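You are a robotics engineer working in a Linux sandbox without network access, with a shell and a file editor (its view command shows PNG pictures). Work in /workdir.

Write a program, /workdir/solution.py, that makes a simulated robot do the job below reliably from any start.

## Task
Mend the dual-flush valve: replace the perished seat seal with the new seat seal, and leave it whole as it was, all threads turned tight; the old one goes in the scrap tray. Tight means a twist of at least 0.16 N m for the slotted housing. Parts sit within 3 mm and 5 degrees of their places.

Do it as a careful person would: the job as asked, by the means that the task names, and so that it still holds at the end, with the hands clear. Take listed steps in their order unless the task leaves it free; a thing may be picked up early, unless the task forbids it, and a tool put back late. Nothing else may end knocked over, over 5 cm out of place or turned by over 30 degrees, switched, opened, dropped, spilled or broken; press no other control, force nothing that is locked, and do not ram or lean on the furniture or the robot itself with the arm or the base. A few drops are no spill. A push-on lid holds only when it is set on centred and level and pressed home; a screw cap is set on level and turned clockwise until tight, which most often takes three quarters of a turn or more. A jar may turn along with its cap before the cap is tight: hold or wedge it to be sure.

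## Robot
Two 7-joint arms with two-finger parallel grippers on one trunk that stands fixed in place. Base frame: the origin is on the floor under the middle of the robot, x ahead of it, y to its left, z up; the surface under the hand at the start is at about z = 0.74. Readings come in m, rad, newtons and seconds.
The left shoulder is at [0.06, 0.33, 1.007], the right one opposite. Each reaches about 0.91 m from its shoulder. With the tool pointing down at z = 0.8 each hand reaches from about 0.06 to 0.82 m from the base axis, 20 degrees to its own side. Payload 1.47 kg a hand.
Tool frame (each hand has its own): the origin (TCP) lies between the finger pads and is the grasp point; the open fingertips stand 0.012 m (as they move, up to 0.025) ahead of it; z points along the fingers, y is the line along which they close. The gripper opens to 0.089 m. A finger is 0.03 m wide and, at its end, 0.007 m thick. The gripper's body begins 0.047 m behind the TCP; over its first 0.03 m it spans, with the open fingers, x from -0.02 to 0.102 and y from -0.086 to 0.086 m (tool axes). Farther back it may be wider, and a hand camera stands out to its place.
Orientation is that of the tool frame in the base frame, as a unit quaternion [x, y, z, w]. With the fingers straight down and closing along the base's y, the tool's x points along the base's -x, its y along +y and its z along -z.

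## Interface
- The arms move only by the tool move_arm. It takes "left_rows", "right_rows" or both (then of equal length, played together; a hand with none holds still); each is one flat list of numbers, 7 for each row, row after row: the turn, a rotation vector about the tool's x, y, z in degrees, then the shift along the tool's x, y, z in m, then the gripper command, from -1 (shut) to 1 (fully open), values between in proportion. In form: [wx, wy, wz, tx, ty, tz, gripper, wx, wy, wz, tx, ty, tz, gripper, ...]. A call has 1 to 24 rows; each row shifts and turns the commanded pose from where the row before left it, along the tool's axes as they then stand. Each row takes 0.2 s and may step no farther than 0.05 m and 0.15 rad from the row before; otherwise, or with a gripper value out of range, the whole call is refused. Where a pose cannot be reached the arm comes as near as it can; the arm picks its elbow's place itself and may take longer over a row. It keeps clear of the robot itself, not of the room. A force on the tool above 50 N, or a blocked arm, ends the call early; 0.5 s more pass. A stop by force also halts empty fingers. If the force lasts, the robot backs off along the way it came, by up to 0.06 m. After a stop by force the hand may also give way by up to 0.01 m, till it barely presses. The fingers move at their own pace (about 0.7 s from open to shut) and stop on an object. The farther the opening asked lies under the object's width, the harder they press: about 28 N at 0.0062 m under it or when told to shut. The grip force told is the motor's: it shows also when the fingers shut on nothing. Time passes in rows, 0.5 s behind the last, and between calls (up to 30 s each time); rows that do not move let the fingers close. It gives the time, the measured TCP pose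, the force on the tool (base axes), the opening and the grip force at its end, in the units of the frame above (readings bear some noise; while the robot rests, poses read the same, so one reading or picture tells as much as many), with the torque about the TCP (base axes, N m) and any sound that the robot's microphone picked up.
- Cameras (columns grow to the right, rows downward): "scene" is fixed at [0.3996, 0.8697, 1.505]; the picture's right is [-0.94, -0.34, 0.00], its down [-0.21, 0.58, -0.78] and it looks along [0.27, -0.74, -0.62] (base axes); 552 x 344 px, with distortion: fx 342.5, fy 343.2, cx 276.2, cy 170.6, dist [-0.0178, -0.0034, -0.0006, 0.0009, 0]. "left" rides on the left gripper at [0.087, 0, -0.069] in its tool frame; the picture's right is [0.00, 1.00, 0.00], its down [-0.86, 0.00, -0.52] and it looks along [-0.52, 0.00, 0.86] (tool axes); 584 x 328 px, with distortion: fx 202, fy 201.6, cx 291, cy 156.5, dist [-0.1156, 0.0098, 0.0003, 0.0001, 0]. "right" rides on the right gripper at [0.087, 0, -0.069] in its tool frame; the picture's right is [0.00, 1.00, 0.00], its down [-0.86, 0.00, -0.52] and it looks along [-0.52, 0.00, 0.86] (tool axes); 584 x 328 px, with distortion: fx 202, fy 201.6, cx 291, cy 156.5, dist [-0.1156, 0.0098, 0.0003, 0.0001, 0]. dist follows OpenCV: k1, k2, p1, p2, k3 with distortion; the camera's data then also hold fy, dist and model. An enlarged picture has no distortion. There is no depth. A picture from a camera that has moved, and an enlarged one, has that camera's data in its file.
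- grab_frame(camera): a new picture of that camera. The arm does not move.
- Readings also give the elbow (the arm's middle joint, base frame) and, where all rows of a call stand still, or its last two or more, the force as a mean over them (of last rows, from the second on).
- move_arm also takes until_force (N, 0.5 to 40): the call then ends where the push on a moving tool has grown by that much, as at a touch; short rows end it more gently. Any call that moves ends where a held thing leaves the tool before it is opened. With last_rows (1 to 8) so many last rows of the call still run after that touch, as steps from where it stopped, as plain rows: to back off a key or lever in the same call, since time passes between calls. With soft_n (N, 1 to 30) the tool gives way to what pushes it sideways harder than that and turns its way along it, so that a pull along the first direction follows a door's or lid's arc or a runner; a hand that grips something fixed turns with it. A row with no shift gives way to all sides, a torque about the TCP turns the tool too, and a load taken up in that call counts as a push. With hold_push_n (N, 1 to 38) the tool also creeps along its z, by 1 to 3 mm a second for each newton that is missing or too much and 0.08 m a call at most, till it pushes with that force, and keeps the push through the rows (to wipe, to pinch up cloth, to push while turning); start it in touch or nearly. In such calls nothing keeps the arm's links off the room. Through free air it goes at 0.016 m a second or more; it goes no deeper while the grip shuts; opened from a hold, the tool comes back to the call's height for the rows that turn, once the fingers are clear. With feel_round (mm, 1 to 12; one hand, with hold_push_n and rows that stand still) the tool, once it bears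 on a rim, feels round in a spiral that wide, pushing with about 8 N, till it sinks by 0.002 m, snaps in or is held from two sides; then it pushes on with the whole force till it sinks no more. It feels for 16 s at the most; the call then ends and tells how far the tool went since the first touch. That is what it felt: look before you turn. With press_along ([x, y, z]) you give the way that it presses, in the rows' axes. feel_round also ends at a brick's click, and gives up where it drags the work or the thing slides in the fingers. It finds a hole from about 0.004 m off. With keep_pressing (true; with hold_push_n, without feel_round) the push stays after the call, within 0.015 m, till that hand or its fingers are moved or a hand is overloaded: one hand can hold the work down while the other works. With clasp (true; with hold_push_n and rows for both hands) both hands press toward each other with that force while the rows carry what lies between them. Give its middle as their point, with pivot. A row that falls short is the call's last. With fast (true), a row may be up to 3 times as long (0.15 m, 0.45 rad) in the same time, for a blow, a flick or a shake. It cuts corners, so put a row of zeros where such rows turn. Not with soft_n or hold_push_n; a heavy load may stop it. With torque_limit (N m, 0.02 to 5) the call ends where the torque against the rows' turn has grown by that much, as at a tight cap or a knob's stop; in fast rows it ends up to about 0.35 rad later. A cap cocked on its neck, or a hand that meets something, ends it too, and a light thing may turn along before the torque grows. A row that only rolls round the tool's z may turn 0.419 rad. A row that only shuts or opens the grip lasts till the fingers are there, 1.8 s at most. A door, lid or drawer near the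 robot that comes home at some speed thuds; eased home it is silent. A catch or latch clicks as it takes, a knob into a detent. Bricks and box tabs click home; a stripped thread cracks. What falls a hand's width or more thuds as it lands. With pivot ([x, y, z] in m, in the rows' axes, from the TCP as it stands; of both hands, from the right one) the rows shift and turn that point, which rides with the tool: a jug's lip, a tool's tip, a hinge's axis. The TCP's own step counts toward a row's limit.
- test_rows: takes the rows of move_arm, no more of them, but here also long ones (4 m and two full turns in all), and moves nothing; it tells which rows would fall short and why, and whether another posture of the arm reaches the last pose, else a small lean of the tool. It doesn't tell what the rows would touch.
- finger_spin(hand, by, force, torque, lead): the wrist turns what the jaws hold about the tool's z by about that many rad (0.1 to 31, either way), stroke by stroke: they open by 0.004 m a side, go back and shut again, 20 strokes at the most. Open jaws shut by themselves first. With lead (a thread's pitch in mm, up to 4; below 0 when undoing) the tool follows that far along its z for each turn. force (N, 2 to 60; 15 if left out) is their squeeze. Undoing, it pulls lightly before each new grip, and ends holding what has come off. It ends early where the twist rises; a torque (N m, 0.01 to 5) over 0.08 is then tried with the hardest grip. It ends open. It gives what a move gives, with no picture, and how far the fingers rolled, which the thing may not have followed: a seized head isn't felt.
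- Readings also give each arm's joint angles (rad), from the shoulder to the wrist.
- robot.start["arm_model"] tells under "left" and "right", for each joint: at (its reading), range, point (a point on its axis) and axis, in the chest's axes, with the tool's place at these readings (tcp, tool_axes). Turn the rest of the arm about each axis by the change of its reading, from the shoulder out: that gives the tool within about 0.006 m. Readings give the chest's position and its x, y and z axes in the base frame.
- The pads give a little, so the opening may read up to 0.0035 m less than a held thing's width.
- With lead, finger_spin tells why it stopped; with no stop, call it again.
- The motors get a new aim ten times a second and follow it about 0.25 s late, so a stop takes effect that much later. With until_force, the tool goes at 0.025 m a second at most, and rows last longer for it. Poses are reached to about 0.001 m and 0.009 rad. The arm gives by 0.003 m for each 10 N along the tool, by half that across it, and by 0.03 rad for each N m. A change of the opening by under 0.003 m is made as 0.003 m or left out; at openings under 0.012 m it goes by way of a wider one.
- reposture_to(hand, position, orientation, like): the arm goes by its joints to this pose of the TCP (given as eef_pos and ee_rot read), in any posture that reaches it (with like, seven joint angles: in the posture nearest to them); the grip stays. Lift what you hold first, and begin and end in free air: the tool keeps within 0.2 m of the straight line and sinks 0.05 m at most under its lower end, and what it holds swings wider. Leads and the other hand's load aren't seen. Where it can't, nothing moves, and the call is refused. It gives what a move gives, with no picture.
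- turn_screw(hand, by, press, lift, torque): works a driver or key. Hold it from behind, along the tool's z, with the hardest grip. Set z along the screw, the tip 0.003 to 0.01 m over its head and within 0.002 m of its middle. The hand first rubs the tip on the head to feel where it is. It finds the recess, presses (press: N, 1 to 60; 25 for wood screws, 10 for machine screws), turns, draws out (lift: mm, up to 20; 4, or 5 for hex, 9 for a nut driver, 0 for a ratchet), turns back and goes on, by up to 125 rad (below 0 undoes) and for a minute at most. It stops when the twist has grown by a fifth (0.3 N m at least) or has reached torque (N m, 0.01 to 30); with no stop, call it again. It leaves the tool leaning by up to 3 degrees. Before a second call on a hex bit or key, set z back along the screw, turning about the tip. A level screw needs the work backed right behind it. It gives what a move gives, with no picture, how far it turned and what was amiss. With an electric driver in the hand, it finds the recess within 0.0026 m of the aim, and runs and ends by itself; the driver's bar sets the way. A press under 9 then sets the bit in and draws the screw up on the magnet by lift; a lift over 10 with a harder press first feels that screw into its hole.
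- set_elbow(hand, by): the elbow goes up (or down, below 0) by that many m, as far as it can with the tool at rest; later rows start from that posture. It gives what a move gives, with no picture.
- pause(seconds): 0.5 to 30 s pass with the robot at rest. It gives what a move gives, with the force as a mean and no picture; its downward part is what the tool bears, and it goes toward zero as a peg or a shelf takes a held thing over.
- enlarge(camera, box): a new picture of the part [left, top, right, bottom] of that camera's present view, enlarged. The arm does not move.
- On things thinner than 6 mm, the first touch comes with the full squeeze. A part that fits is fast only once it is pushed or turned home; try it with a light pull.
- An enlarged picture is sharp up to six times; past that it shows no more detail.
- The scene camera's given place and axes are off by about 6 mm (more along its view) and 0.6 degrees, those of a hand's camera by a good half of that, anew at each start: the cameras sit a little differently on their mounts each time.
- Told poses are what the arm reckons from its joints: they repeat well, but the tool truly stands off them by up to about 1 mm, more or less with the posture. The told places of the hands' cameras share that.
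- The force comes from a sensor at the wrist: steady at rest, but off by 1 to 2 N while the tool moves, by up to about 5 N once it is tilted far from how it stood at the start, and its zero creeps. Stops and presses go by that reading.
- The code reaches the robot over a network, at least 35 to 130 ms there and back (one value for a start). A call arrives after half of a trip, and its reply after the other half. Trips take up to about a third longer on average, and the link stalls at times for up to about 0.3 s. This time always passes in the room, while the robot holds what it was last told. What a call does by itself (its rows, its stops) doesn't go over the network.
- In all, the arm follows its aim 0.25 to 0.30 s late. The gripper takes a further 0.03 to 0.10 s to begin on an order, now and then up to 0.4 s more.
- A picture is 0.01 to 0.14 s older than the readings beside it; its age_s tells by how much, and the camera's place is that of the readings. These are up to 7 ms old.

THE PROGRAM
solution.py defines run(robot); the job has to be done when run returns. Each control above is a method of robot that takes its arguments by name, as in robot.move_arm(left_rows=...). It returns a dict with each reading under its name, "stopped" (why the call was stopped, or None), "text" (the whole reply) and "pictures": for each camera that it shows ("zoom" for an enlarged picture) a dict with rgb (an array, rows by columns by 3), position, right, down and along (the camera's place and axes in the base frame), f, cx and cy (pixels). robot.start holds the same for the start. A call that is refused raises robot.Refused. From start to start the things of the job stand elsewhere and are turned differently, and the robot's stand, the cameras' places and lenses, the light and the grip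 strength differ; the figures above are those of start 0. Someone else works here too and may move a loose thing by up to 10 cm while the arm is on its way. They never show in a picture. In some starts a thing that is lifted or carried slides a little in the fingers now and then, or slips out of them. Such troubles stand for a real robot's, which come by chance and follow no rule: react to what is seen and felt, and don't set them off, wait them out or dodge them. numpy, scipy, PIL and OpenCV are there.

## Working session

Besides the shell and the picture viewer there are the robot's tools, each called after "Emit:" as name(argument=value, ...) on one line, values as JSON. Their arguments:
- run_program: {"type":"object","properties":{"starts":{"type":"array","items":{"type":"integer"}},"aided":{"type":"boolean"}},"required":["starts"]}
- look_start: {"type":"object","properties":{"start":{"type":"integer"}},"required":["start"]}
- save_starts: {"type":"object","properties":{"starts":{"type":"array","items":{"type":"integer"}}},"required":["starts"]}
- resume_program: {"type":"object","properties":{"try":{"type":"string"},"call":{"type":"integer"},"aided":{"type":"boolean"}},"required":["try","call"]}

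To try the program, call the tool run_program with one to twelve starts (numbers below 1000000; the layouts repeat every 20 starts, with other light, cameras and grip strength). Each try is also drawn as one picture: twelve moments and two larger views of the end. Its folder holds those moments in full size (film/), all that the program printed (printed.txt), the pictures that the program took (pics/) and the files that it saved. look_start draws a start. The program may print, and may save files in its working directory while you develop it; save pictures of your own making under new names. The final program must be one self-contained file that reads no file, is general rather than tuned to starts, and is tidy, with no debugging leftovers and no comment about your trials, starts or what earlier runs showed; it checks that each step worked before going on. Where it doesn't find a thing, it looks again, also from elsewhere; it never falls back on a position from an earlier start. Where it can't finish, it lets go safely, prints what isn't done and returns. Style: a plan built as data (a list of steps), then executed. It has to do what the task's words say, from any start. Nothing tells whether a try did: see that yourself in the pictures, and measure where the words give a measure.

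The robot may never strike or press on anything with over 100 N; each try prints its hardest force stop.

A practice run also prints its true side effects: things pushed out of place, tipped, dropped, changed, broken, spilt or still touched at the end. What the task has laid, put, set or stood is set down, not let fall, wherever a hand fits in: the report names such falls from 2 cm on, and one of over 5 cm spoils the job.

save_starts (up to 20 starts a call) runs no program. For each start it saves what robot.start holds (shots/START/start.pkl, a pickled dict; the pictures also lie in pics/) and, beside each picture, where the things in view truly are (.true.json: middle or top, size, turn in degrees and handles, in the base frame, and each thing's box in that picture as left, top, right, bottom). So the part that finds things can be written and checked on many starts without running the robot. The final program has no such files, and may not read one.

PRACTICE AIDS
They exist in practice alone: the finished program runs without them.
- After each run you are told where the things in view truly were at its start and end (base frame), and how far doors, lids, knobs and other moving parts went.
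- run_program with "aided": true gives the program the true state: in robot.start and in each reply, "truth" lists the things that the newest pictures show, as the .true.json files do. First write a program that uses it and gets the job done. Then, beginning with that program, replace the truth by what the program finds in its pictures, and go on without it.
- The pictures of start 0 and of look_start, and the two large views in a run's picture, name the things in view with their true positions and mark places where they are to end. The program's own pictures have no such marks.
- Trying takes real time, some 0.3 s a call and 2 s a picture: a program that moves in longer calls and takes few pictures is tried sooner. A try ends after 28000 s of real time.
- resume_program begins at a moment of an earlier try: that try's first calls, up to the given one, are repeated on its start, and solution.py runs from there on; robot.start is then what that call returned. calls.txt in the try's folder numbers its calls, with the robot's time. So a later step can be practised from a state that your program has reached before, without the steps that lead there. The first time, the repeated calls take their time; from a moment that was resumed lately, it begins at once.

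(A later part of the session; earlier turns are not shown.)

```bash
cd /workdir && cat dev/p1.py
```

```text
"""Mend a dual-flush valve: strip it, swap its seat seal and build it up again.

Every loose part is a ring or a cup on the valve's upright tube. The hand carries each one leaning
forward and pinched near the fingers' lowest corner, so that the gripper's body passes the tube
and its camera sees the part side on. Parts are found by colour and then measured by laying their
outlines on the edges of the picture. Only the housing's thread is worked from above.
"""
import functools
import math
from dataclasses import dataclass, field

import cv2
import numpy as np
from scipy.ndimage import gaussian_filter1d
from scipy.spatial.transform import Rotation

# ---------------------------------------------------------------- geometry

UP = np.array([0.0, 0.0, 1.0])
UPSIDE_DOWN = np.diag([-1.0, 1.0, -1.0])


def unit(v):
    return v / np.maximum(np.linalg.norm(v, axis=-1, keepdims=True), 1e-12)


def spin(rotvec):
    return Rotation.from_rotvec(rotvec).as_matrix()


def ramp(x, zero, one):
    return np.clip((x - zero) / (one - zero), 0.0, 1.0)


def apart(a, b):
    """The distance between places, heights left aside."""
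    return np.linalg.norm((np.asarray(a) - b)[..., :2], axis=-1)


def at_height(points, z):
    moved = np.array(points, float)
    moved[..., 2] = z
    return moved


def turned(yaw):
    """A turn about the vertical (degrees), or one for each of several angles."""
    return spin(np.multiply.outer(np.radians(yaw), UP))


def tool_axes(yaw, lean):
    """The fingers point down, leaning forward by lean towards the heading yaw (degrees)."""
    return turned(yaw) @ spin([0, -math.radians(lean), 0]) @ UPSIDE_DOWN


def level_axes(axes):
    """Ahead, sideways and up, for a tool whose fingers close level."""
    side = unit(axes[:, 1] * [1, 1, 0])
    return np.column_stack([np.cross(side, UP), side, UP])


def lattice(*spans):
    """All combinations of the (first, last, step) spans, one to a row."""
    ticks = [np.arange(first, last + step / 2, step) for first, last, step in spans]
    return np.stack(np.meshgrid(*ticks, indexing="ij"), -1).reshape(-1, len(spans))


@dataclass
class Fix:
    """Where a thing is: its origin, its axes, and the share of its edges that a picture bears out."""
    base: np.ndarray
    axes: np.ndarray = field(default_factory=lambda: np.eye(3))
    quality: float = 0.0
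    points: int = 0         # on those edges

    @property
    def axis(self):
        return self.axes[:, 2]

    @property
    def tilt(self):
        return math.degrees(math.acos(np.clip(self.axis[2], -1, 1)))

    @property
    def on_end(self):
        return abs(self.axis[2]) > 0.96


@dataclass(frozen=True)
class Shape:
    """Coaxial drums (radius, bottom, top, rounding below, rounding above).

    A rounding of None marks an end that runs on into something else and so has no edge.
    Given the radii of the bores at both ends, it shows the edges within its outline too."""
    drums: tuple
    bores: tuple = ()

    @property
    def radius(self):
        return max(drum[0] for drum in self.drums)

    @property
    def height(self):
        return max(drum[2] for drum in self.drums)

    def middle(self, fix):
        return fix.base + self.height / 2 * fix.axis

    def sole(self, axis):
        """How far its lowest point lies under its middle when its axis points this way."""
        across = math.sqrt(max(0.0, 1 - axis[2] ** 2))
        return max(drum[0] * across + (self.height / 2 - level) * axis[2] for drum in self.drums for level in drum[1:3])

    def footing(self, fix):
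        """The point under its middle, at the height of its lowest point."""
        return self.middle(fix) - self.sole(fix.axis) * UP

    def resting(self, footing, axes):
        """Its base when it rests on this footing."""
        return footing + self.sole(axes[:, 2]) * UP - self.height / 2 * axes[:, 2]

    def edges(self, base, axes, eye, count=14):
        """Points on the outline seen from eye, their tangents, their outward sides, which are in sight."""
        axis, base = axes[:, 2], np.asarray(base, float)[..., None, :]
        height = np.sum((eye - base) * axis, -1, keepdims=True)
        across = eye - base - height * axis
        span = np.maximum(np.linalg.norm(across, axis=-1, keepdims=True), 1e-9)
        near, side = across / span, np.cross(axis, across / span)
        steps = ((np.arange(count) + 0.5) / count)[:, None]
        found = []

        def radial(angle):
            return np.cos(angle) * near + np.sin(angle) * side

        def add(points, tangents, outward, swell=0.0):
            normals = unit(np.cross(tangents, points - eye))
            normals *= np.where(np.sum(normals * outward, -1, keepdims=True) < 0, -1, 1)
            found.append((points + swell * normals, tangents + 0 * points, normals))

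        for radius, low, high, soft_low, soft_high in self.drums:
            limb = np.arccos(np.minimum(radius / span, 1.0))
            near_arc, far_arc = (2 * steps - 1) * limb, limb + steps * 2 * (np.pi - limb)
            for level, soft, sign in ((low, soft_low, -1), (high, soft_high, 1)):
                if soft is not None:
                    facing = (height - level) * sign / span
                    out = radial(np.where(facing > 0, far_arc, near_arc))
                    add(base + (radius - soft) * out + (level - sign * soft) * axis,
                        np.cross(axis, out), out + sign * axis, soft)
                    if self.bores and soft < 0.001 and np.all(facing > 0.2):
                        out = radial(near_arc)
                        add(base + (radius - soft / 2) * out + (level - sign * soft / 2) * axis, np.cross(axis, out), out)
            if high - low > 0.002:
                levels = np.linspace(low + (soft_low or 0), high - (soft_high or 0),
                                     2 + min(count, int((high - low) * count / 0.04)))
                for out in (radial(limb), radial(-limb)):
                    add(base + radius * out + (levels[1:, None] + levels[:-1, None]) / 2 * axis, axis, out)
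        for bore, level, sign in zip(self.bores, (0.0, self.height), (-1, 1)):
            if bore and np.all((height - level) * sign > 0.2 * span):
                out = radial(np.concatenate([steps, steps + 1]) * np.pi)
                add(base + bore * out + level * axis, np.cross(axis, out), -out)
        points, tangents, normals = (np.concatenate(group, -2) for group in zip(*found))
        return points, tangents, normals, ~self.hides(points + 0.0005 * normals - base, axis, eye - base)

    def hides(self, points, axis, eye):
        """Which of the points one of the drums hides from eye."""
        hidden = np.zeros(points.shape[:-1], bool)
        if len(self.drums) == 1:
            return hidden
        rays = eye - points
        rise, level = rays @ axis + 1e-12, points @ axis
        flat_points, flat_rays = points - level[..., None] * axis, rays - rise[..., None] * axis
        closest = -np.sum(flat_points * flat_rays, -1) / np.sum(flat_rays ** 2, -1)
        for radius, low, high, soft_low, soft_high in self.drums:
            soft = 0.3 * max(soft_low or 0, soft_high or 0)
            ends = (np.array([low + soft, high - soft]) - level[..., None]) / rise[..., None]
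            enter, leave = np.maximum(ends.min(-1), 0), ends.max(-1)
            within = flat_points + np.clip(closest, enter, leave)[..., None] * flat_rays
            hidden |= (leave > enter) & (np.linalg.norm(within, axis=-1) < radius - soft)
        return hidden


@dataclass(frozen=True)
class Squashed:
    """A rubber shape pressed to a share of its width along its y."""
    shape: Shape
    share: float

    def edges(self, base, axes, eye, count=14):
        stretch = axes @ np.diag([self.share ** -0.5, self.share, 1]) @ axes.T
        origin = np.asarray(base)[..., None, :]
        points, tangents, normals, seen = self.shape.edges(base, axes, origin + (eye - origin) @ np.linalg.inv(stretch), count)
        return origin + (points - origin) @ stretch, unit(tangents @ stretch), unit(normals @ np.linalg.inv(stretch)), seen


class OpenFingers:
    """The straight edges of the wide open fingers as their own camera sees them, in the tool's axes."""
    # Each edge of the finger on the +y side: its two ends and its outward side, in mm.
    LINES = np.array([[[14.5, 52.6, 9.0], [14.5, 52.6, -3.5], [0, 1, 0]],
                      [[14.5, 53.4, -7.0], [14.5, 53.4, -16.0], [0, 1, 0]],
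                      [[14.5, 47.2, 10.7], [14.5, 50.7, 10.7], [0, 0, 1]],
                      [[10.0, 44.75, 10.8], [-10.0, 44.75, 10.8], [0, -1, 0]],
                      [[-14.5, 44.4, 6.0], [-14.5, 44.4, -22.0], [0, -1, 0]]]) / 1000

    def edges(self, base, axes, eye, count=10):
        lines = np.concatenate([self.LINES, self.LINES * [1, -1, 1]]) @ axes.T
        first, last, outward = np.repeat(lines, count, 0).transpose(1, 0, 2)
        steps = np.tile(np.linspace(0, 1, count), len(lines))[:, None]
        points = np.asarray(base)[..., None, :] + first + steps * (last - first)
        normals = unit(np.cross(last - first, points - eye))
        normals *= np.where(np.sum(normals * outward, -1, keepdims=True) < 0, -1, 1)
        return points, unit(last - first) + 0 * points, normals, np.ones(points.shape[:-1], bool)


# ---------------------------------------------------------------- pictures

GAMMA = 2.2
# Each colour: its hue's middle and half width (degrees), its least and most saturation.
COLOURS = {"blue": (217, 20, 0.40, 2.0), "yellow": (48, 14, 0.45, 2.0), "green": (132, 25, 0.34, 2.0),
           "red": (2, 11, 0.42, 2.0), "orange": (16, 9, 0.45, 2.0), "brown": (32, 22, 0.22, 0.66)}


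def sample(image, uv):
    """The image's values at an array of pixel places."""
    flat = uv.reshape(-1, 2).astype(np.float32)
    padded = np.resize(flat, (len(flat) // 1024 + 1, 1024, 2))
    values = cv2.remap(image, padded, None, cv2.INTER_LINEAR, borderMode=cv2.BORDER_REPLICATE)
    return values.reshape(-1, *image.shape[2:])[:len(flat)].reshape(*uv.shape[:-1], *image.shape[2:])


class View:
    """A picture, with the place and the axes (right, down, along) of its camera."""

    def __init__(self, picture, eye=None, axes=None):
        self.picture, self.rgb = picture, picture["rgb"].astype(np.float32)
        self.eye = np.array(picture["position"]) if eye is None else eye
        self.axes = np.column_stack([picture[k] for k in ("right", "down", "along")]) if axes is None else axes
        self.focal = np.array([picture["f"], picture.get("fy", picture["f"])])
        self.middle = np.array([picture["cx"], picture["cy"]])
        self.lens = picture.get("dist", np.zeros(5))
        self.size = np.array(self.rgb.shape[1::-1])
        self.grain = max(1.0, picture["f"] / 260)  # pixels to the finest step worth looking at
        self.smooth = cv2.GaussianBlur(self.rgb, (0, 0), 0.6 * self.grain)
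        self.tint = functools.lru_cache(self.tint)

    def project(self, points):
        local = (np.asarray(points) - self.eye) @ self.axes
        x, y = np.moveaxis(local[..., :2] / np.maximum(local[..., 2:], 1e-3), -1, 0)
        k1, k2, p1, p2, k3 = self.lens
        r2 = np.minimum(x * x + y * y, 6.0)
        k = 1 + r2 * (k1 + r2 * (k2 + r2 * k3))
        bent = [x * k + 2 * p1 * x * y + p2 * (r2 + 2 * x * x), y * k + 2 * p2 * x * y + p1 * (r2 + 2 * y * y)]
        return np.stack(bent, -1) * self.focal + self.middle

    def shows(self, uv, margin=2):
        return np.all((uv >= margin) & (uv <= self.size - 1 - margin), axis=-1)

    def tint(self, colour):
        """How well each pixel suits a colour, from 0 to 1."""
        hue, saturation, value = np.moveaxis(cv2.cvtColor(self.smooth / 255, cv2.COLOR_RGB2HSV), -1, 0)
        if colour in ("grey", "table"):
            red, green, blue = np.moveaxis(np.log(self.smooth + 3), -1, 0)
            greenness = green - (red + blue) / 2
            bare = (greenness > 0.1) & (saturation < 0.33) & (value > 0.18)
            usual = float(np.median(greenness[bare])) if bare.mean() > 0.05 else 0.16
            likeness = (ramp(greenness, usual - 0.035, usual - 0.085) * ramp(greenness, -0.12, -0.06)
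                        if colour == "grey" else ramp(np.abs(greenness - usual), 0.09, 0.06))
            return likeness * ramp(saturation, 0.38, 0.3) * ramp(value, 0.12, 0.2)
        middle, width, least, most = COLOURS[colour]
        return (ramp(np.abs((hue - middle + 180) % 360 - 180), width + 3, width - 3) * ramp(value, 0.02, 0.06)
                * ramp(saturation, least - 0.08, least + 0.08) * ramp(saturation, most + 0.05, most - 0.05))


def match(view, shape, colour, bases, axes=np.eye(3), slack=0.002):
    """The one of the bases at which the shape stands out best, by colour or else by plain contrast."""
    image, scores = view.tint(colour) if colour else view.smooth, []

    def change(points, way):
        return sample(image, view.project(points - slack * way)) - sample(image, view.project(points + slack * way))

    for some in np.array_split(bases, len(bases) // 1500 + 1):
        points, tangents, normals, seen = shape.edges(some, axes, view.eye, 8)
        step = change(points, normals)
        if not colour:
            step = ramp(np.linalg.norm(step, axis=-1) - np.linalg.norm(change(points, tangents), axis=-1), 4, 30)
        counted = seen & view.shows(view.project(points + slack * normals))
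        scores.append(np.sum(step * counted, -1) / np.maximum(counted.sum(-1), 0.7 * seen.sum(-1)))
    scores = np.concatenate(scores)
    close = (scores > scores.max() - 0.03) & (np.linalg.norm(bases - bases[scores.argmax()], axis=1) < 4 * slack)
    return Fix(bases[close].mean(0), axes, float(scores.max()))


def feel_edges(view, points, tangents, reach):
    """For each model point: its pixel, its normal, how far along that the picture's edge lies, its weight."""
    uv = view.project(points)
    along = unit(view.project(points + 1e-4 * tangents) - uv)
    out = along[:, ::-1] * [1, -1]
    steps = np.arange(-int(2 * reach + 8), int(2 * reach + 8) + 1) * 0.5
    grid = steps[None, :, None, None] * out[:, None, None] + np.array([[-1], [0], [1]]) * along[:, None, None]
    profile = sample(view.rgb, uv[:, None, None] + view.grain * grid).mean(2)
    # An edge is chosen as the eye would see it, but placed in linear light, where blur doesn't shift it.
    strength, sharp = (2 * np.linalg.norm(gaussian_filter1d(values, 1.4, axis=1, order=1), axis=-1)
                       for values in (profile, (profile / 255) ** GAMMA))
    peaks = (strength >= np.roll(strength, 1, 1)) & (strength > np.roll(strength, -1, 1)) & (np.abs(steps) <= reach)
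    merit = peaks * np.sqrt(strength) * np.exp(-0.5 * (steps / (0.6 * reach)) ** 2)
    each, best = np.arange(len(uv)), np.clip(merit.argmax(1), 2, len(steps) - 3)
    weight = ramp(strength[each, best], 1.5, 6.0) * (merit.max(1) > 0)
    best += np.argmax([sharp[each, best + k] for k in (-1, 0, 1)], 0) - 1
    before, peak, after = (sharp[each, best + k] for k in (-1, 0, 1))
    fine = np.clip(0.5 * (before - after) / np.minimum(before - 2 * peak + after, -1e-9), -0.7, 0.7)
    return uv, out, steps[best] + 0.5 * fine, weight


def fit(view, shape, guess, shifts, turns=(0, 0, 0), prior=None):
    """Shift and turn a shape until its edges lie on those of the picture.

    shifts (m) and turns (degrees) tell how far it may lie from the prior, along the prior's axes."""
    prior = prior or guess
    spread = np.maximum(np.r_[shifts, np.radians(turns)], 1e-7)
    frame, base, axes, quality = prior.axes, guess.base, guess.axes, 0.0
    for reach in (4, 3, 2.5, 2, 1.5, 1.5):
        points, tangents, _, seen = shape.edges(base, axes, view.eye)
        seen &= view.shows(view.project(points), 3 * view.grain)
        if seen.sum() < 10:
            return Fix(base, axes)
        points = points[seen]
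        uv, out, miss, weight = feel_edges(view, points, tangents[seen], reach)
        moves = list(frame.T) + [np.cross(turn, points - base) for turn in frame.T]
        slope = np.stack([np.sum((view.project(points + 1e-5 * move) - uv) * out, -1) for move in moves], -1)
        slope *= spread / (1e-5 * view.grain)
        twist = Rotation.from_matrix(axes @ frame.T).as_rotvec()
        off, step = np.r_[(base - prior.base) @ frame, twist @ frame] / spread, np.zeros(6)
        for width in np.array([0.7, 0.45, 0.3, 0.25]) * reach:
            trust = weight / (1 + ((miss - slope @ step) / width) ** 2) ** 2
            step = np.linalg.solve(slope.T @ (slope * trust[:, None]) + np.eye(6), slope.T @ (trust * miss) - off)
        quality = float(np.mean(weight * (np.abs(miss - slope @ step) < 0.8)))
        base, axes = base + frame @ (step * spread)[:3], spin(frame @ (step * spread)[3:]) @ axes
    return Fix(base, axes, quality, len(points))


def best_fit(view, shape, guess, shifts, turns=(0, 0, 0), prior=None):
    """The best of several fits begun a little apart, since a highlight can draw one astray."""
    nudges = np.array([[0, 0, 0], [0, 0, 0.002], [0, 0, -0.002], [0.003, 0, 0], [-0.003, 0, 0]])
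    fits = [fit(view, shape, Fix(guess.base + guess.axes @ nudge, guess.axes), shifts, turns, prior or guess)
            for nudge in nudges]
    return max(fits, key=lambda found: found.quality - 0.03 * (found is not fits[0]))


# ---------------------------------------------------------------- the valve's parts

@dataclass(frozen=True)
class Part:
    name: str
    colour: str
    shape: Shape
    seat: float            # the height of its bottom on the valve, from the tube's top
    width: float           # where it is pinched
    pinch: float           # the height of the fingers' lowest corner over its bottom
    bores: tuple           # the radii of its openings below and on top
    grip: float = 0.0      # the opening asked for to hold it; the fingers shut fully on all but rubber
    rights: float = 16     # the tilt (degrees) from which it surely falls back on its bottom

    @property
    def opening(self):
        return 2 * self.shape.radius + 0.017

    @property
    def rubber(self):
        return self.grip > 0

    @property
    def one_way(self):
        """Whether its ends differ, so that it can be upside down."""
        return len(self.shape.drums) > 1 or self.bores[0] != self.bores[1]

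    @property
    def ends(self):
        """Its axes on either end, as far as they differ."""
        return [np.eye(3), UPSIDE_DOWN] if self.one_way else [np.eye(3)]

    def tilted(self, tilts, step):
        """Its axes at these tilts, pointing every way, as far as they differ (degrees)."""
        return [turned(yaw) @ spin([0, math.radians(tilt), 0]) for tilt in tilts for yaw in range(0, 360, step)
                if self.one_way or (tilt, yaw) < (90, 180)]

    @property
    def bored(self):
        return Shape(self.shape.drums, self.bores)

    def flipped(self, fix):
        """The pose with its ends changed over."""
        return Fix(fix.base + self.shape.height * fix.axis, fix.axes @ UPSIDE_DOWN, fix.quality)

    def leans(self, fix):
        """Whether it is tipped off its end or its side by enough to matter."""
        return abs((fix.tilt + 45) % 90 - 45) > min(10, 0.4 / self.shape.height)


def drum(radius, height, rounding=0.0005):
    return Shape(((radius, 0.0, height, 0.0005, rounding),))


CAP = Part("top cap", "blue", drum(0.0155, 0.022, 0.003), -0.016, 0.031, 0.002, (0.0117, 0.0))
COLLAR = Part("stop collar", "yellow", drum(0.019, 0.018), -0.054, 0.038, 0.0015, (0.012, 0.012))
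HOUSING = Part("slotted housing", "grey", Shape(((0.029, 0.034, 0.12, None, 0.0055), (0.0296, 0.0, 0.018, 0.0, None))),
               -0.169, 0.058, 0.078, (0.026, 0.0125))
RING = Part("ballast ring", "grey", drum(0.018, 0.012), -0.094, 0.036, 0.0015, (0.0125, 0.0125))
FLOAT = Part("half-flush float", "green", drum(0.0225, 0.04), -0.134, 0.045, 0.008, (0.012, 0.012))
DISC = Part("lift disc", "red", Shape(((0.023, 0.0, 0.006, 0.0005, 0.0005), (0.016, 0.006, 0.016, None, 0.0005))),
            -0.150, 0.032, 0.0075, (0.012, 0.012), rights=71)
OLD_SEAL = Part("perished seat seal", "brown", drum(0.024, 0.008), -0.158, 0.048, -0.006, (0.015, 0.015), 0.027)
NEW_SEAL = Part("new seat seal", "orange", drum(0.024, 0.008), -0.158, 0.048, -0.006, (0.015, 0.015), 0.034)

TUBE = Shape(((0.011, -0.03, 0.0, None, 0.0005),))
VALVE_HEAD = Shape(((0.0155, -0.016, 0.006, 0.0005, 0.003), (0.011, -0.036, -0.016, None, None),
                    (0.019, -0.054, -0.036, 0.0005, 0.0005)))
RING_FACE = Shape(((0.018, 0.0115, 0.012, 0.0, 0.0),), (0.0, 0.0125))   # its sides only mirror their surroundings
TRAY = drum(0.07, 0.035, 0.003)

TABLE = 0.74
TUBE_HEIGHT = 0.239     # of its top over the table
PLATE = 0.018           # of the stand's plate
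PEDESTAL = 0.016        # of the new seal's bottom
THREAD_PITCH = 0.0025
THREAD_TURN = 735       # degrees from tight to free
STROKE = 245            # degrees that the wrist turns the housing in one grip
TIGHT = 0.27            # N m


# ---------------------------------------------------------------- making out a lying part

def guess_at(view, part, footings, axes, slack):
    """The one of the footings on which a part with these axes stands out best."""
    shape, bases = part.shape, part.shape.resting(footings, axes)
    if len(bases) > 2000:
        radius, _, top = shape.drums[0][:3]
        probes = [axes @ [0, radius - 0.004, top - 0.002], shape.height / 2 * axes[:, 2] + (radius - 0.003) * UP]
        spots = view.project(bases[:, None] + probes)
        liking = np.max(sample(view.tint(part.colour), spots) * view.shows(spots), -1)
        bases = bases[np.argsort(-liking)[:int(np.clip(np.sum(liking > 0.3), 1, 16000))]]
    if part is RING and abs(axes[2, 2]) > 0.8:
        return match(view, RING_FACE, None, bases, axes, 0.002)
    return match(view, shape, part.colour, bases, axes, slack + 0.03 * shape.height * (abs(axes[2, 2]) < 0.99))


def guesses(view, part, footings, poses, slack):
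    """A guess for each of the poses, the best first."""
    return sorted((guess_at(view, part, footings, axes, slack) for axes in poses), key=lambda fix: -fix.quality)


def best_pose(view, part, shape, resting, tipping):
    """The pose that the picture's edges bear out best, from guesses that may only turn and others that may tip too."""
    merits = []
    for guess, tips in [(guess, False) for guess in resting] + [(guess, True) for guess in tipping]:
        if guess.quality > 0.35:
            upright = np.abs(guess.axes[2])
            found = best_fit(view, shape, guess, 0.006 - 0.003 * upright, [10, 10, 0] if tips else 8 * upright)
            doubt = tips * (0.1 if part.leans(found) else 0.25)
            merits.append((found.points * (found.quality - 0.5) - 50 * doubt, found, guess))
    return max(merits, key=lambda each: each[0])[1:] if merits else (None, None)


def make_out(view, part, footings):
    """How a part lies on one of the footings; None if the view doesn't show it there."""
    sides = guesses(view, part, footings, part.tilted([90], 10), 0.002)[:2]
    sides += [part.flipped(guess) for guess in sides if part.one_way]
    aslant = guesses(view, part, footings, part.tilted([20, 40, 60, 120, 140, 160], 30), 0.002)[:4]
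    found, guess = best_pose(view, part, part.bored, guesses(view, part, footings, part.ends, 0.002) + sides, aslant + sides[::2])
    if found: found.guess = guess
    return found if found and found.quality > 0.55 else None
```

```bash
cd /workdir && sed -n 1,520p dev/p2.py
```

```text
# ---------------------------------------------------------------- pinching

FULL_GAP = 0.0888
PAD = 0.015             # half a finger's width
WRIST = 0.247           # how far it lies behind the TCP
LEAN = 42               # degrees: the gripper's body clears the tube, and its camera the table
LEAN_RANGE = (-68, 45)  # between these the hand can bring its fingertips down on the table
LEANS = (LEAN, -48, 32, 22, -30, 0)
SWING = 16              # degrees by which a hand heads outward, away from its wrist's stop
SWINGS = np.array([SWING, 8, 26, 36, 46, 58, 72, *range(90, 346, 15)])


def fingertips(gap):
    """How far the fingertips stand ahead of the TCP at this opening."""
    return float(np.interp(gap, [0.022, 0.036, 0.046, 0.058, 0.07, FULL_GAP],
                           [0.025, 0.0246, 0.0236, 0.0217, 0.019, 0.0123]))


def lowest_corner(axes, gap):
    """The height of the fingers' lowest corner over the TCP."""
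    return axes[2, 2] * fingertips(gap) - abs(axes[2, 0]) * PAD


def hand_balls(gap):
    """Balls (x, y, z, radius) in the tool's axes that cover the fingers, the gripper's body and its camera."""
    tip, y = fingertips(gap), gap / 2
    half = np.array([[-0.01, y + 0.004, tip - 0.005, 0.006], [0.01, y + 0.004, tip - 0.005, 0.006],
                     [-0.009, y + 0.007, tip - 0.025, 0.008], [0.009, y + 0.007, tip - 0.025, 0.008],
                     [0.0, y + 0.012, -0.03, 0.016], [0.0, 0.055, -0.07, 0.026],
                     [0.087, 0.015, -0.076, 0.016], [0.087, 0.04, -0.076, 0.016],
                     [0.045, 0.015, -0.09, 0.02], [0.0, 0.015, -0.1, 0.036], [-0.037, 0.0, -0.095, 0.02],
                     [0.0, 0.0, -0.17, 0.048]])
    return np.concatenate([half, half * [1, -1, 1, 1]])


def pinch_place(part, fix, axes, floor=0.0):
    """Where the TCP is when it pinches a part, the fingertips staying over the floor.

    A standing part is taken with the fingers' lowest corner. Any other is taken with the middle of the
    fingertips, short enough of its far end for the hand to stand it on that end."""
    height, tip, corner = part.shape.height, fingertips(part.width), lowest_corner(axes, part.width)
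    if fix.tilt < 20:
        edge = np.clip(-axes[2, 0] / math.sin(math.radians(LEAN)), -1, 1) * PAD
        position = at_height(fix.base - axes @ [edge, 0, tip], fix.base[2] + part.pinch - corner)
    else:
        aslant, crosswise, along = fix.axis @ axes
        depth = min(part.pinch + 0.006 * abs(along) + PAD * abs(aslant), height + 0.002)
        level = height / 2 if abs(crosswise) > 0.7 else height - depth if along > 0.3 else depth
        position = fix.base + level * fix.axis - (tip - 0.006) * axes[:, 2]
    return at_height(position, max(position[2], floor + 0.001 - corner))


def standoff(part, fix, axes):
    """From where the hand pinches a part to where its camera sees the part whole."""
    sole = part.shape.sole(fix.axis)
    if sole > 0.035 and abs(axes[2, 0]) > 0.1:
        return 0.01 * UP - 0.055 * unit(axes[:, 2] * [1, 1, 0])
    return (0.035 + sole / 2) * UP


def landing(part, axis):
    """The lean with which to set down a part whose axis points this way in the tool, and the part's tilt then.

    It is stood upright where the hand can lean that far, and else laid on its side."""
    if abs(axis[1]) > 0.7:
        return 20.0, 90.0
    upright = math.degrees(math.atan2(-axis[0], -axis[2]))
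    lean = np.clip(upright, *LEAN_RANGE)
    if abs(upright - lean) <= part.rights:
        return lean, abs(upright - lean)
    sideways = upright - math.copysign(90, upright)
    lean = np.clip(sideways, *LEAN_RANGE)
    return lean, 90 + abs(sideways - lean)


@dataclass(frozen=True)
class Block:
    """Something to keep clear of: an upright square with this half side, grown all round by the radius."""
    place: Fix
    radius: float
    top: float
    half: float = 0.0
    hollow: bool = False

    def beside(self, points):
        """How far the points lie from it, heights left aside."""
        over = np.abs((points - self.place.base) @ self.place.axes[:, :2]) - self.half
        distance = np.linalg.norm(np.maximum(over, 0), axis=-1) + np.minimum(over.max(-1), 0)
        return (np.abs(distance) if self.hollow else distance) - self.radius


def clearance(balls, blocks):
    """The least distance between any of the balls (x, y, z, radius) and any of the blocks."""
    gaps = [np.maximum(block.beside(balls[..., :3]), balls[..., 2] - block.top) - balls[..., 3] for block in blocks]
    return np.min(gaps, axis=(0, -1))


# ---------------------------------------------------------------- the arms

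SWIFT, FAST, BRISK, SLOW = 0.0499, 0.04, 0.005, 0.0025      # m a row
REACH = 0.82            # from the shoulder, for the hand leaning forward
EASY_POSTURE = [1.2, -0.5, -0.45, 1.7, -0.25, 1.9, -2.4]
IN_REACH, OTHER_POSTURE = "every row is in reach", "another posture"


class Mishap(Exception):
    """Something went wrong that another try may put right."""


class Arm:
    """One arm with its gripper and camera. Moves are reckoned from where it last reported to be."""

    def __init__(self, robot, side):
        self.robot, self.side, self.reading = robot, side, robot.start
        self.outward = 1 if side == "left" else -1
        chest_axes = np.array(robot.start["chest axes"])
        self.shoulder = robot.start["chest position"] + robot.start["arm_model"][side]["point"][0] @ chest_axes
        self.opening = FULL_GAP
        self.frame = robot.start["pictures"][side]
        told = View(self.frame)
        self.mount = self.axes.T @ (told.eye - self.position), self.axes.T @ told.axes

    def read(self, name):
        return np.array(self.reading[f"{self.side}_{name}"])

    @property
    def position(self):
        return self.read("eef_pos")

    @property
    def axes(self):
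        return Rotation.from_quat(self.read("ee_rot")).as_matrix()

    @property
    def ahead(self):
        return level_axes(self.axes)[:, 0]

    @property
    def gap(self):
        return float(self.read("finger_gap"))

    @property
    def pressing(self):
        return self.read("gripper_force") > 0.45

    @property
    def twisted(self):
        """Whether the upper arm, the wrist or the hand is turned over from the easy posture."""
        _, _, upper_roll, _, wrist_roll, wrist_bend, hand_roll = self.read("joint angles")
        return max(upper_roll, wrist_roll, hand_roll) > 1 or wrist_roll < -1 and wrist_bend < 0.1

    def towards(self, points):
        return unit((points - self.shoulder) * [1, 1, 0])

    def facing(self, points, lean, swing=SWING):
        x, y, _ = self.towards(points).T
        return tool_axes(np.degrees(np.arctan2(y, x)) + self.outward * swing, lean)

    def strain(self, *points):
        """How hard the worst of these places is to work at, as a distance from the shoulder."""
        distances = apart(points, self.shoulder)
        return max(*distances, *(1.17 - distances))

    def effort(self, positions, axes):
        """A cost for poses: off the easy heading, at a stretch, or so flat ahead that the wrist nears the table."""
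        out, side, fingers = self.towards(positions), axes[..., 1], axes[..., 2]
        swing = self.outward * np.degrees(np.arctan2(-np.sum(side * out, -1), np.cross(out, side)[..., 2]))
        stretch = np.linalg.norm(positions - WRIST * fingers - self.shoulder, axis=-1)
        flatness = np.abs(np.sum(fingers * out, -1)) * ramp(fingers[..., 2], -0.6, -0.3)
        cost = 0.0001 * np.abs(swing - SWING) + 0.005 * (swing < 5) + 0.3 * np.maximum(stretch - 0.63, 0) + 0.06 * flatness
        return np.where(stretch < 0.71, cost, np.inf)

    def balls(self, gap, positions, axes):
        """Balls (x, y, z, radius) that cover the hand, the wrist and the forearm in these poses."""
        hand, positions = hand_balls(gap), positions[..., None, :]
        wrist = positions - WRIST * axes[..., None, :, 2]
        forearm = wrist + 0.12 * unit(self.shoulder + 0.3 * UP - wrist)
        middles = np.concatenate([positions + hand[:, :3] @ np.swapaxes(axes, -1, -2), wrist, forearm], -2)
        return np.insert(middles, 3, np.append(hand[:, 3], [0.075, 0.06]), -1)

    def rows(self, stops, pace, turn_pace=0.13):
        rows, position, axes = [], self.position, self.axes
        for goal, goal_axes in stops:
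            turn = Rotation.from_matrix(axes.T @ goal_axes).as_rotvec()
            count = max(1, math.ceil(max(np.linalg.norm(goal - position) / pace, np.linalg.norm(turn) / turn_pace)))
            for _ in range(count):
                rows.append([*np.degrees(turn / count), *((goal - position) @ axes / count)])
                axes = axes @ spin(turn / count)
            position = goal
        return rows

    def packed(self, rows):
        grip = min(1.0, 2 * self.opening / FULL_GAP - 1)
        return {f"{self.side}_rows": [float(number) for row in rows for number in (*row, grip)]}

    def verdict(self, *stops):
        return self.robot.test_rows(**self.packed(self.rows(stops, 1.0, 1.5)))["text"]

    def reaches(self, *stops):
        return IN_REACH in self.verdict(*stops)

    def play(self, rows, **limit):
        """Run the rows; True if a limit ended them, or a report of a loss while the fingers still press on rubber."""
        for first in range(0, len(rows), 24):
            self.reading = self.robot.move_arm(**self.packed(rows[first:first + 24]), **limit)
            why = self.reading["stopped"]
            if why and limit and ("as was asked" in why or "torque" in why):
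                return True
            if why and "left the tool" in why and self.opening and self.pressing:
                return True
            if why or "out of reach" in self.reading["text"]:
                raise Mishap(why or "a pose was out of reach")
        return False

    def move(self, *stops, pace=FAST):
        if self.play(self.rows(stops, pace)):
            self.play(self.rows(stops[-1:], pace))

    def shift(self, step, pace=FAST):
        self.move((self.position + step, self.axes), pace=pace)

    def feel(self, step, force, pace=BRISK):
        """Shift until done or until something pushes back with this force; True if something did."""
        return self.play(self.rows([(self.position + step, self.axes)], pace), until_force=force)

    def creep(self, goal, force=6, pace=BRISK):
        """Go to a place close to things, along a way that should be free."""
        for _ in range(2):
            if not self.feel(goal - self.position, force, pace):
                return
        raise Mishap("something is in the hand's way")

    def roll(self, degrees, pace=20, lead=0.0, **limit):
        """Turn about the tool's z, advancing by lead for each turn; True if the limit ended it."""
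        count = math.ceil(abs(degrees) / pace)
        return self.play([[0, 0, degrees / count, 0, 0, lead * degrees / count / 360]] * count if count else [], **limit)

    def wait(self, seconds):
        self.reading = self.robot.pause(seconds=seconds)

    def set_opening(self, opening):
        self.opening = opening
        for _ in range(3):
            self.reading = self.robot.move_arm(**self.packed([[0.0] * 6]))
            if "left the tool" not in (self.reading["stopped"] or ""):
                break

    def reposture(self, position, axes):
        """Go to a pose by the joints, in the easiest posture; False if there is no way there."""
        try:
            self.reading = self.robot.reposture_to(hand=self.side, position=position.tolist(), like=EASY_POSTURE,
                                                   orientation=Rotation.from_matrix(axes).as_quat().tolist())
        except self.robot.Refused:
            return False
        return True

    def view(self, picture):
        eye, axes = self.mount
        return View(picture, self.position + self.axes @ eye, self.axes @ axes)

    def look(self, at=None, radius=None):
        """A whole picture, or an enlarged one of a ball of this radius round a point."""
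        if at is not None:
            whole = self.view(self.frame)
            half = whole.size / whole.size[1] * whole.focal[0] * radius / max((at - whole.eye) @ whole.axes[:, 2], 0.05)
            if half[1] < 0.45 * whole.size[1]:
                half = np.maximum(half, whole.size / 12)
                middle = np.clip(whole.project(at), half, whole.size - half)
                box = [int(round(edge)) for edge in (*(middle - half), *(middle + half))]
                return self.view(self.robot.enlarge(camera=self.side, box=box)["pictures"]["zoom"])
        return self.view(self.robot.grab_frame(camera=self.side)["pictures"][self.side])

    def calibrate(self):
        """Learn how the camera truly sits from where it sees its own open fingers; True if it did."""
        self.set_opening(FULL_GAP)
        eye, axes = self.mount
        picture = self.look(self.position + self.axes @ [0, 0, -0.003], 0.04).picture
        view, fingers = View(picture, eye, axes), OpenFingers()
        shifts = lattice((-0.0105, 0.0105, 0.0015), (-0.0105, 0.0105, 0.0015), (-0.015, 0.015, 0.0025)) @ axes.T
        guess = match(view, fingers, None, shifts, slack=0.001)
        found = fit(view, fingers, guess, [0.005] * 3, [0.35] * 3, Fix(np.zeros(3)))
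        if found.quality > 0.7:
            self.mount = found.axes.T @ (eye - found.base), found.axes.T @ axes
        return found.quality > 0.7


# ---------------------------------------------------------------- the job

class Job:
    """What is known about the bench, and the actions that the plan is made of."""

    def __init__(self, robot):
        self.robot = robot
        self.arms = [Arm(robot, side) for side in ("left", "right")]
        self.arm = self.main = self.arms[0]
        self.calibrated = set()
        self.table = TABLE
        self.tube = self.plate = self.tray = self.board = self.bench_view = None
        self.on_tube = {part: part.seat for part in (CAP, COLLAR, HOUSING, RING, FLOAT, DISC, OLD_SEAL)}
        self.lying = {}         # parts off the valve: where each was last seen
        self.held = self.hold = self.held_width = None  # the part in the hand, its pose in the tool, its width there
        self.spent = []         # the tool's axes in approaches that came to nothing
        self.balked = None      # the arm that last failed to get at the part sought
        self.misses = []        # places where a close look didn't show the part sought
        self.false_leads = []   # places where something else was taken for it
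        self.wound = 0.0        # degrees by which the wrist is rolled over the housing

    # -------- getting about

    def safe_height(self):
        """The TCP's height at which the hand and what it holds pass over everything."""
        return self.table + TUBE_HEIGHT + 0.066 + (max(self.held.pinch, 0.0) if self.held else 0.0)

    def rise(self):
        if self.arm.position[2] < self.safe_height() - 0.005:
            self.arm.move((at_height(self.arm.position, self.safe_height()), self.arm.axes), pace=SWIFT)

    def above(self, positions):
        return at_height(positions, np.maximum(positions[..., 2], self.safe_height()))

    def arrive(self, position, axes):
        """Go over everything to above a pose, in a posture that can go down to it; False if there is none."""
        arm, stops = self.arm, [(self.above(position), axes), (position, axes)]
        self.rise()
        verdict = arm.verdict(*stops)
        if OTHER_POSTURE in verdict or IN_REACH in verdict and arm.twisted:
            self.untwist(position, axes)
            verdict = arm.verdict(*stops)
        if IN_REACH in verdict:
            arm.move(stops[0])
        return IN_REACH in verdict

    def travel(self, position, axes):
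        if not self.arrive(position, axes):
            raise Mishap("the place is out of reach")

    def untwist(self, position, axes):
        """Go by the joints to well above a place, or short of it if it is far, in the arm's easiest posture."""
        arm = self.arm

        def aloft(position, axes):
            wrist = position - WRIST * axes[:, 2]
            back = max(apart(wrist, arm.shoulder) - 0.48, 0) * arm.towards(wrist)
            return at_height(position - back, self.safe_height() + 0.06), axes

        self.rise()
        if arm.reaches(aloft(arm.position, arm.axes)):
            arm.move(aloft(arm.position, arm.axes))
        if not arm.reposture(*aloft(position, axes)):
            self.rest(arm)
            arm.reposture(*aloft(position, axes))
        if self.held and not self.holding():
            raise Mishap(f"the {self.held.name} has left the fingers")

    def descend(self, position):
        """Go above a place and straight down to it, gently from the height of the tallest loose part on."""
        arm, gentle = self.arm, position[2] + np.clip(self.table + 0.17 - position[2], 0.02, 0.13)
        gentle = max(gentle, self.safe_height() - 0.13) if self.held else gentle
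        if arm.position[2] > gentle:
            arm.move((at_height(position, arm.position[2]), arm.axes), (at_height(position, gentle), arm.axes))
        arm.creep(position, 8)

    def rest(self, arm):
        """Put an arm away at its own side."""
        position = at_height(arm.shoulder + [0.3, 0.1 * arm.outward, 0], self.table + 0.43)
        axes = arm.facing(position, 0, 25)
        if arm.position[2] < position[2] - 0.08:
            arm.move((at_height(arm.position, max(arm.position[2], self.safe_height())), arm.axes))
        if not arm.twisted and arm.reaches((position, axes)):
            arm.move((position, axes))
        elif not arm.reposture(position, axes):
            raise Mishap(f"the {arm.side} arm finds no way to its side")

    def use(self, arm):
        """Work with this arm from now on."""
        if arm is not self.arm:
            self.rest(self.arm)
            self.arm = arm
        for step in ([0, 0, 0], [-0.04, 0.05, 0], [0.08, 0.0, 0.0]):
            if arm not in self.calibrated:
                arm.shift(np.array(step) * [1, -arm.outward, 1])
                if arm.calibrate():
                    self.calibrated.add(arm)
        if arm not in self.calibrated:
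            raise Mishap("the camera can't make out its own fingers")

    def use_best_for(self, *points):
        """Take the main arm if it reaches these places well, else the better one for all, else for the first."""
        def strain(arm, count=None):
            return arm.strain(*points[:count]) + 0.2 * (arm is self.balked)

        best = self.main if strain(self.main) < 0.78 else min(self.arms, key=strain)
        self.use(best if strain(best) < REACH else min(self.arms, key=lambda arm: strain(arm, 1)))

    def hover(self, point):
        """Go to where the camera looks down on a point from the safe height; False if the arm can't."""
        arm = self.arm
        out, distance = arm.towards(point), apart(point, arm.shoulder)
        position = self.above(arm.shoulder * [1, 1, 0] + out * np.clip(distance - 0.1, 0.38, 0.62))
        slope = math.degrees(math.atan2(position[2] + 0.04 - point[2], (point - position) @ out + 0.1))
        return self.arrive(position, arm.facing(point, np.clip(76 - slope, 0, LEAN), 10))

    def overlook(self, point, radius=None):
        self.hover(point)
        return self.arm.look(point if radius else None, radius)

    def lookouts(self, around):
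        """Views down on one point after the other, until the whole bench has been seen."""
        points = lattice((0.26, 0.74, 0.24), (-0.6, 0.6, 0.3), (self.table, self.table, 1))
        points = points[np.argsort(apart(points, around))]
        for arm in sorted(self.arms, key=lambda arm: arm is not self.arm)[:1 if self.held else 2]:
            for point in points[np.abs(apart(points, arm.shoulder) - 0.6) < 0.26]:
                self.use(arm)
                if self.hover(point):
                    yield arm.look()

    # -------- keeping clear

    def floor(self, points):
        """The height of what things rest on at these places."""
        return self.table + (PLATE * (self.plate.beside(points) < 0) if self.plate else 0.0)

    def blocks(self, but=None):
        tube = Fix(self.tube)
        blocks = [self.plate, Block(tube, 0.057, self.table + 0.073),
                  Block(tube, 0.03 if HOUSING in self.on_tube else 0.012, self.tube[2]),
                  Block(self.tray, 0.004, self.table + 0.036, 0.063, hollow=True),
                  Block(self.board, 0.083, self.table + 0.006), Block(self.board, 0.02, self.table + PEDESTAL)]
        for part, fix in self.lying.items():
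            if part is not but:
                middle, length = part.shape.middle(fix), part.shape.height * math.sin(math.radians(fix.tilt))
                blocks.append(Block(Fix(middle), math.hypot(part.shape.radius, length / 2), middle[2] + part.shape.sole(-fix.axis)))
        return blocks

    def choose(self, part, positions, axes, costs, floor):
        """Go above the best of these poses round a part, by room, reach and their own costs; gives its number."""
        blocks = [block for block in self.blocks(part) if block.top > floor + 0.003]
        room = clearance(self.arm.balls(part.opening, positions, axes), blocks)
        cramp = np.where(room < -0.012, np.inf, 10 * np.maximum(0.002 - room, 0) - np.minimum(room, 0.02))
        costs = costs + cramp + self.arm.effort(self.above(positions), axes)
        for _ in range(16):
            repeats = sum(np.sum(axes * spent, (1, 2)) > 2.94 for spent in self.spent)
            best = int(np.argmin(costs + 0.02 * repeats))
            if costs[best] == np.inf:
                break
            self.spent.append(axes[best])
            if self.arrive(positions[best], axes[best]):
                return best
            costs[best] = np.inf
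        self.balked = None if self.held else self.arm
        raise Mishap(f"the hand can't get at the place of the {part.name}")

    def free_spots(self, part):
        """Bare places on the table, and their costs: least for those near the valve that are in the way of nothing."""
        arm, blocks = self.arm, self.blocks(part)
        spots = at_height(self.tube, self.table) + lattice((-0.32, -0.08, 0.02), (-0.46, 0.46, 0.02), (0, 0, 1))
        spots = spots[np.abs(apart(spots, arm.shoulder) - 0.6) < 0.14]
        rim = self.bench_view.project(spots[:, None] + lattice((-0.06, 0.06, 0.02), (-0.04, 0.04, 0.02), (0, 0, 1)))
        spots = spots[np.mean(sample(self.bench_view.tint("table"), rim) * self.bench_view.shows(rim), -1) > 0.85]
        if not len(spots):
            raise Mishap("no bare place on the table is to be seen")

        def hand_at(part, bases, back=0.0):
            axes = arm.facing(bases, LEAN)
            grasp = pinch_place(part, Fix(np.zeros(3)), tool_axes(0, LEAN), -1.0) - [back, 0, 0]
            return arm.balls(part.opening, bases + axes @ (grasp @ tool_axes(0, LEAN)), axes)

        seat = self.tube + OLD_SEAL.seat * UP
        visits = np.concatenate([hand_at(other, fix.base) for other, fix in self.lying.items() if other is not part]
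                                + [hand_at(OLD_SEAL, self.tray.base), hand_at(OLD_SEAL, seat), hand_at(OLD_SEAL, seat, 0.06)])
        beside = apart(spots[:, None], visits[:, :3]) - part.shape.radius
        rooms = np.array([clearance(hand_at(part, spots), blocks),
                          np.min(np.maximum(beside, visits[:, 2] - self.table - part.shape.height) - visits[:, 3], -1),
                          np.min([block.beside(spots) for block in blocks], 0) - part.shape.radius - 0.035])
        wanted = 0.08 if part is HOUSING else 0.04
        return spots, apart(spots, self.tube) + np.sum(4 * np.maximum(wanted - rooms, 0) + 40 * np.maximum(0.015 - rooms, 0), 0)

    # -------- finding things

    def bench_grid(self, z, around=None, radius=0.14, step=0.003):
        if around is None:
            return lattice((0.15, 0.95, 0.004), (-0.85, 0.85, 0.004), (z, z, 1))
        return at_height(around, z) + lattice((-radius, radius, step), (-radius, radius, step), (0, 0, 1))

    def footings(self, part, *region):
        """Places in a region of the bench on which a part may rest."""
        grid = self.bench_grid(self.table, *region)
        grid = at_height(grid, self.floor(grid))
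        if self.tube is not None:
            grid = grid[apart(grid, self.tube) > 0.04]
        return np.concatenate([grid, at_height(grid, self.table + PEDESTAL)]) if part is NEW_SEAL else grid

    def spot_valve(self, view):
        """The tube's top, from a blue cap with a yellow collar under it; None if the view has none."""
        tops = self.bench_grid(self.table + TUBE_HEIGHT)
        collars = tops + (COLLAR.seat + 0.01) * UP + COLLAR.shape.radius * unit((view.eye - tops) * [1, 1, 0])
        yellow = cv2.dilate(view.tint(COLLAR.colour), np.ones((5, 5)))
        tops = tops[sample(yellow, view.project(collars)) > 0.5]
        found = len(tops) and match(view, CAP.shape, CAP.colour, tops + CAP.seat * UP, slack=0.004)
        return found.base - CAP.seat * UP if found and found.quality > 0.55 else None

    def spot_plate(self, view):
        """The stand's plate, turned so that the bare table shows beyond its edges and not within them."""
        place, bare = at_height(self.tube, self.table + PLATE), view.tint("table")
        edge = lattice((1, 1, 1), (-0.9, 0.9, 0.1), (0, 0, 1))
        edges = np.concatenate(edge @ turned(np.arange(0, 360, 90)))

        def contrast(axes):
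            outer, inner = (sample(bare, view.project(place + half * edges @ axes.T)) for half in (0.093, 0.075))
            return np.mean(outer - inner)

        return Block(Fix(place, max(turned(np.arange(0, 90, 2)), key=contrast)), 0.002, place[2], 0.08)

    def spot_tray(self, view, around=None):
        """Where the scrap tray stands; None if the view doesn't show it whole."""
        found = match(view, TRAY, "red", self.bench_grid(self.table, around, 0.16, 0.006), slack=0.02)
        points = self.bench_grid(self.table + TRAY.height / 2, found.base, 0.13, 0.002)
        red = (sample(view.tint("red"), view.project(points)) > 0.5).astype(np.uint8).reshape(131, 131)
        count, labels = cv2.connectedComponents(cv2.morphologyEx(red, cv2.MORPH_CLOSE, np.ones((3, 3))))
```

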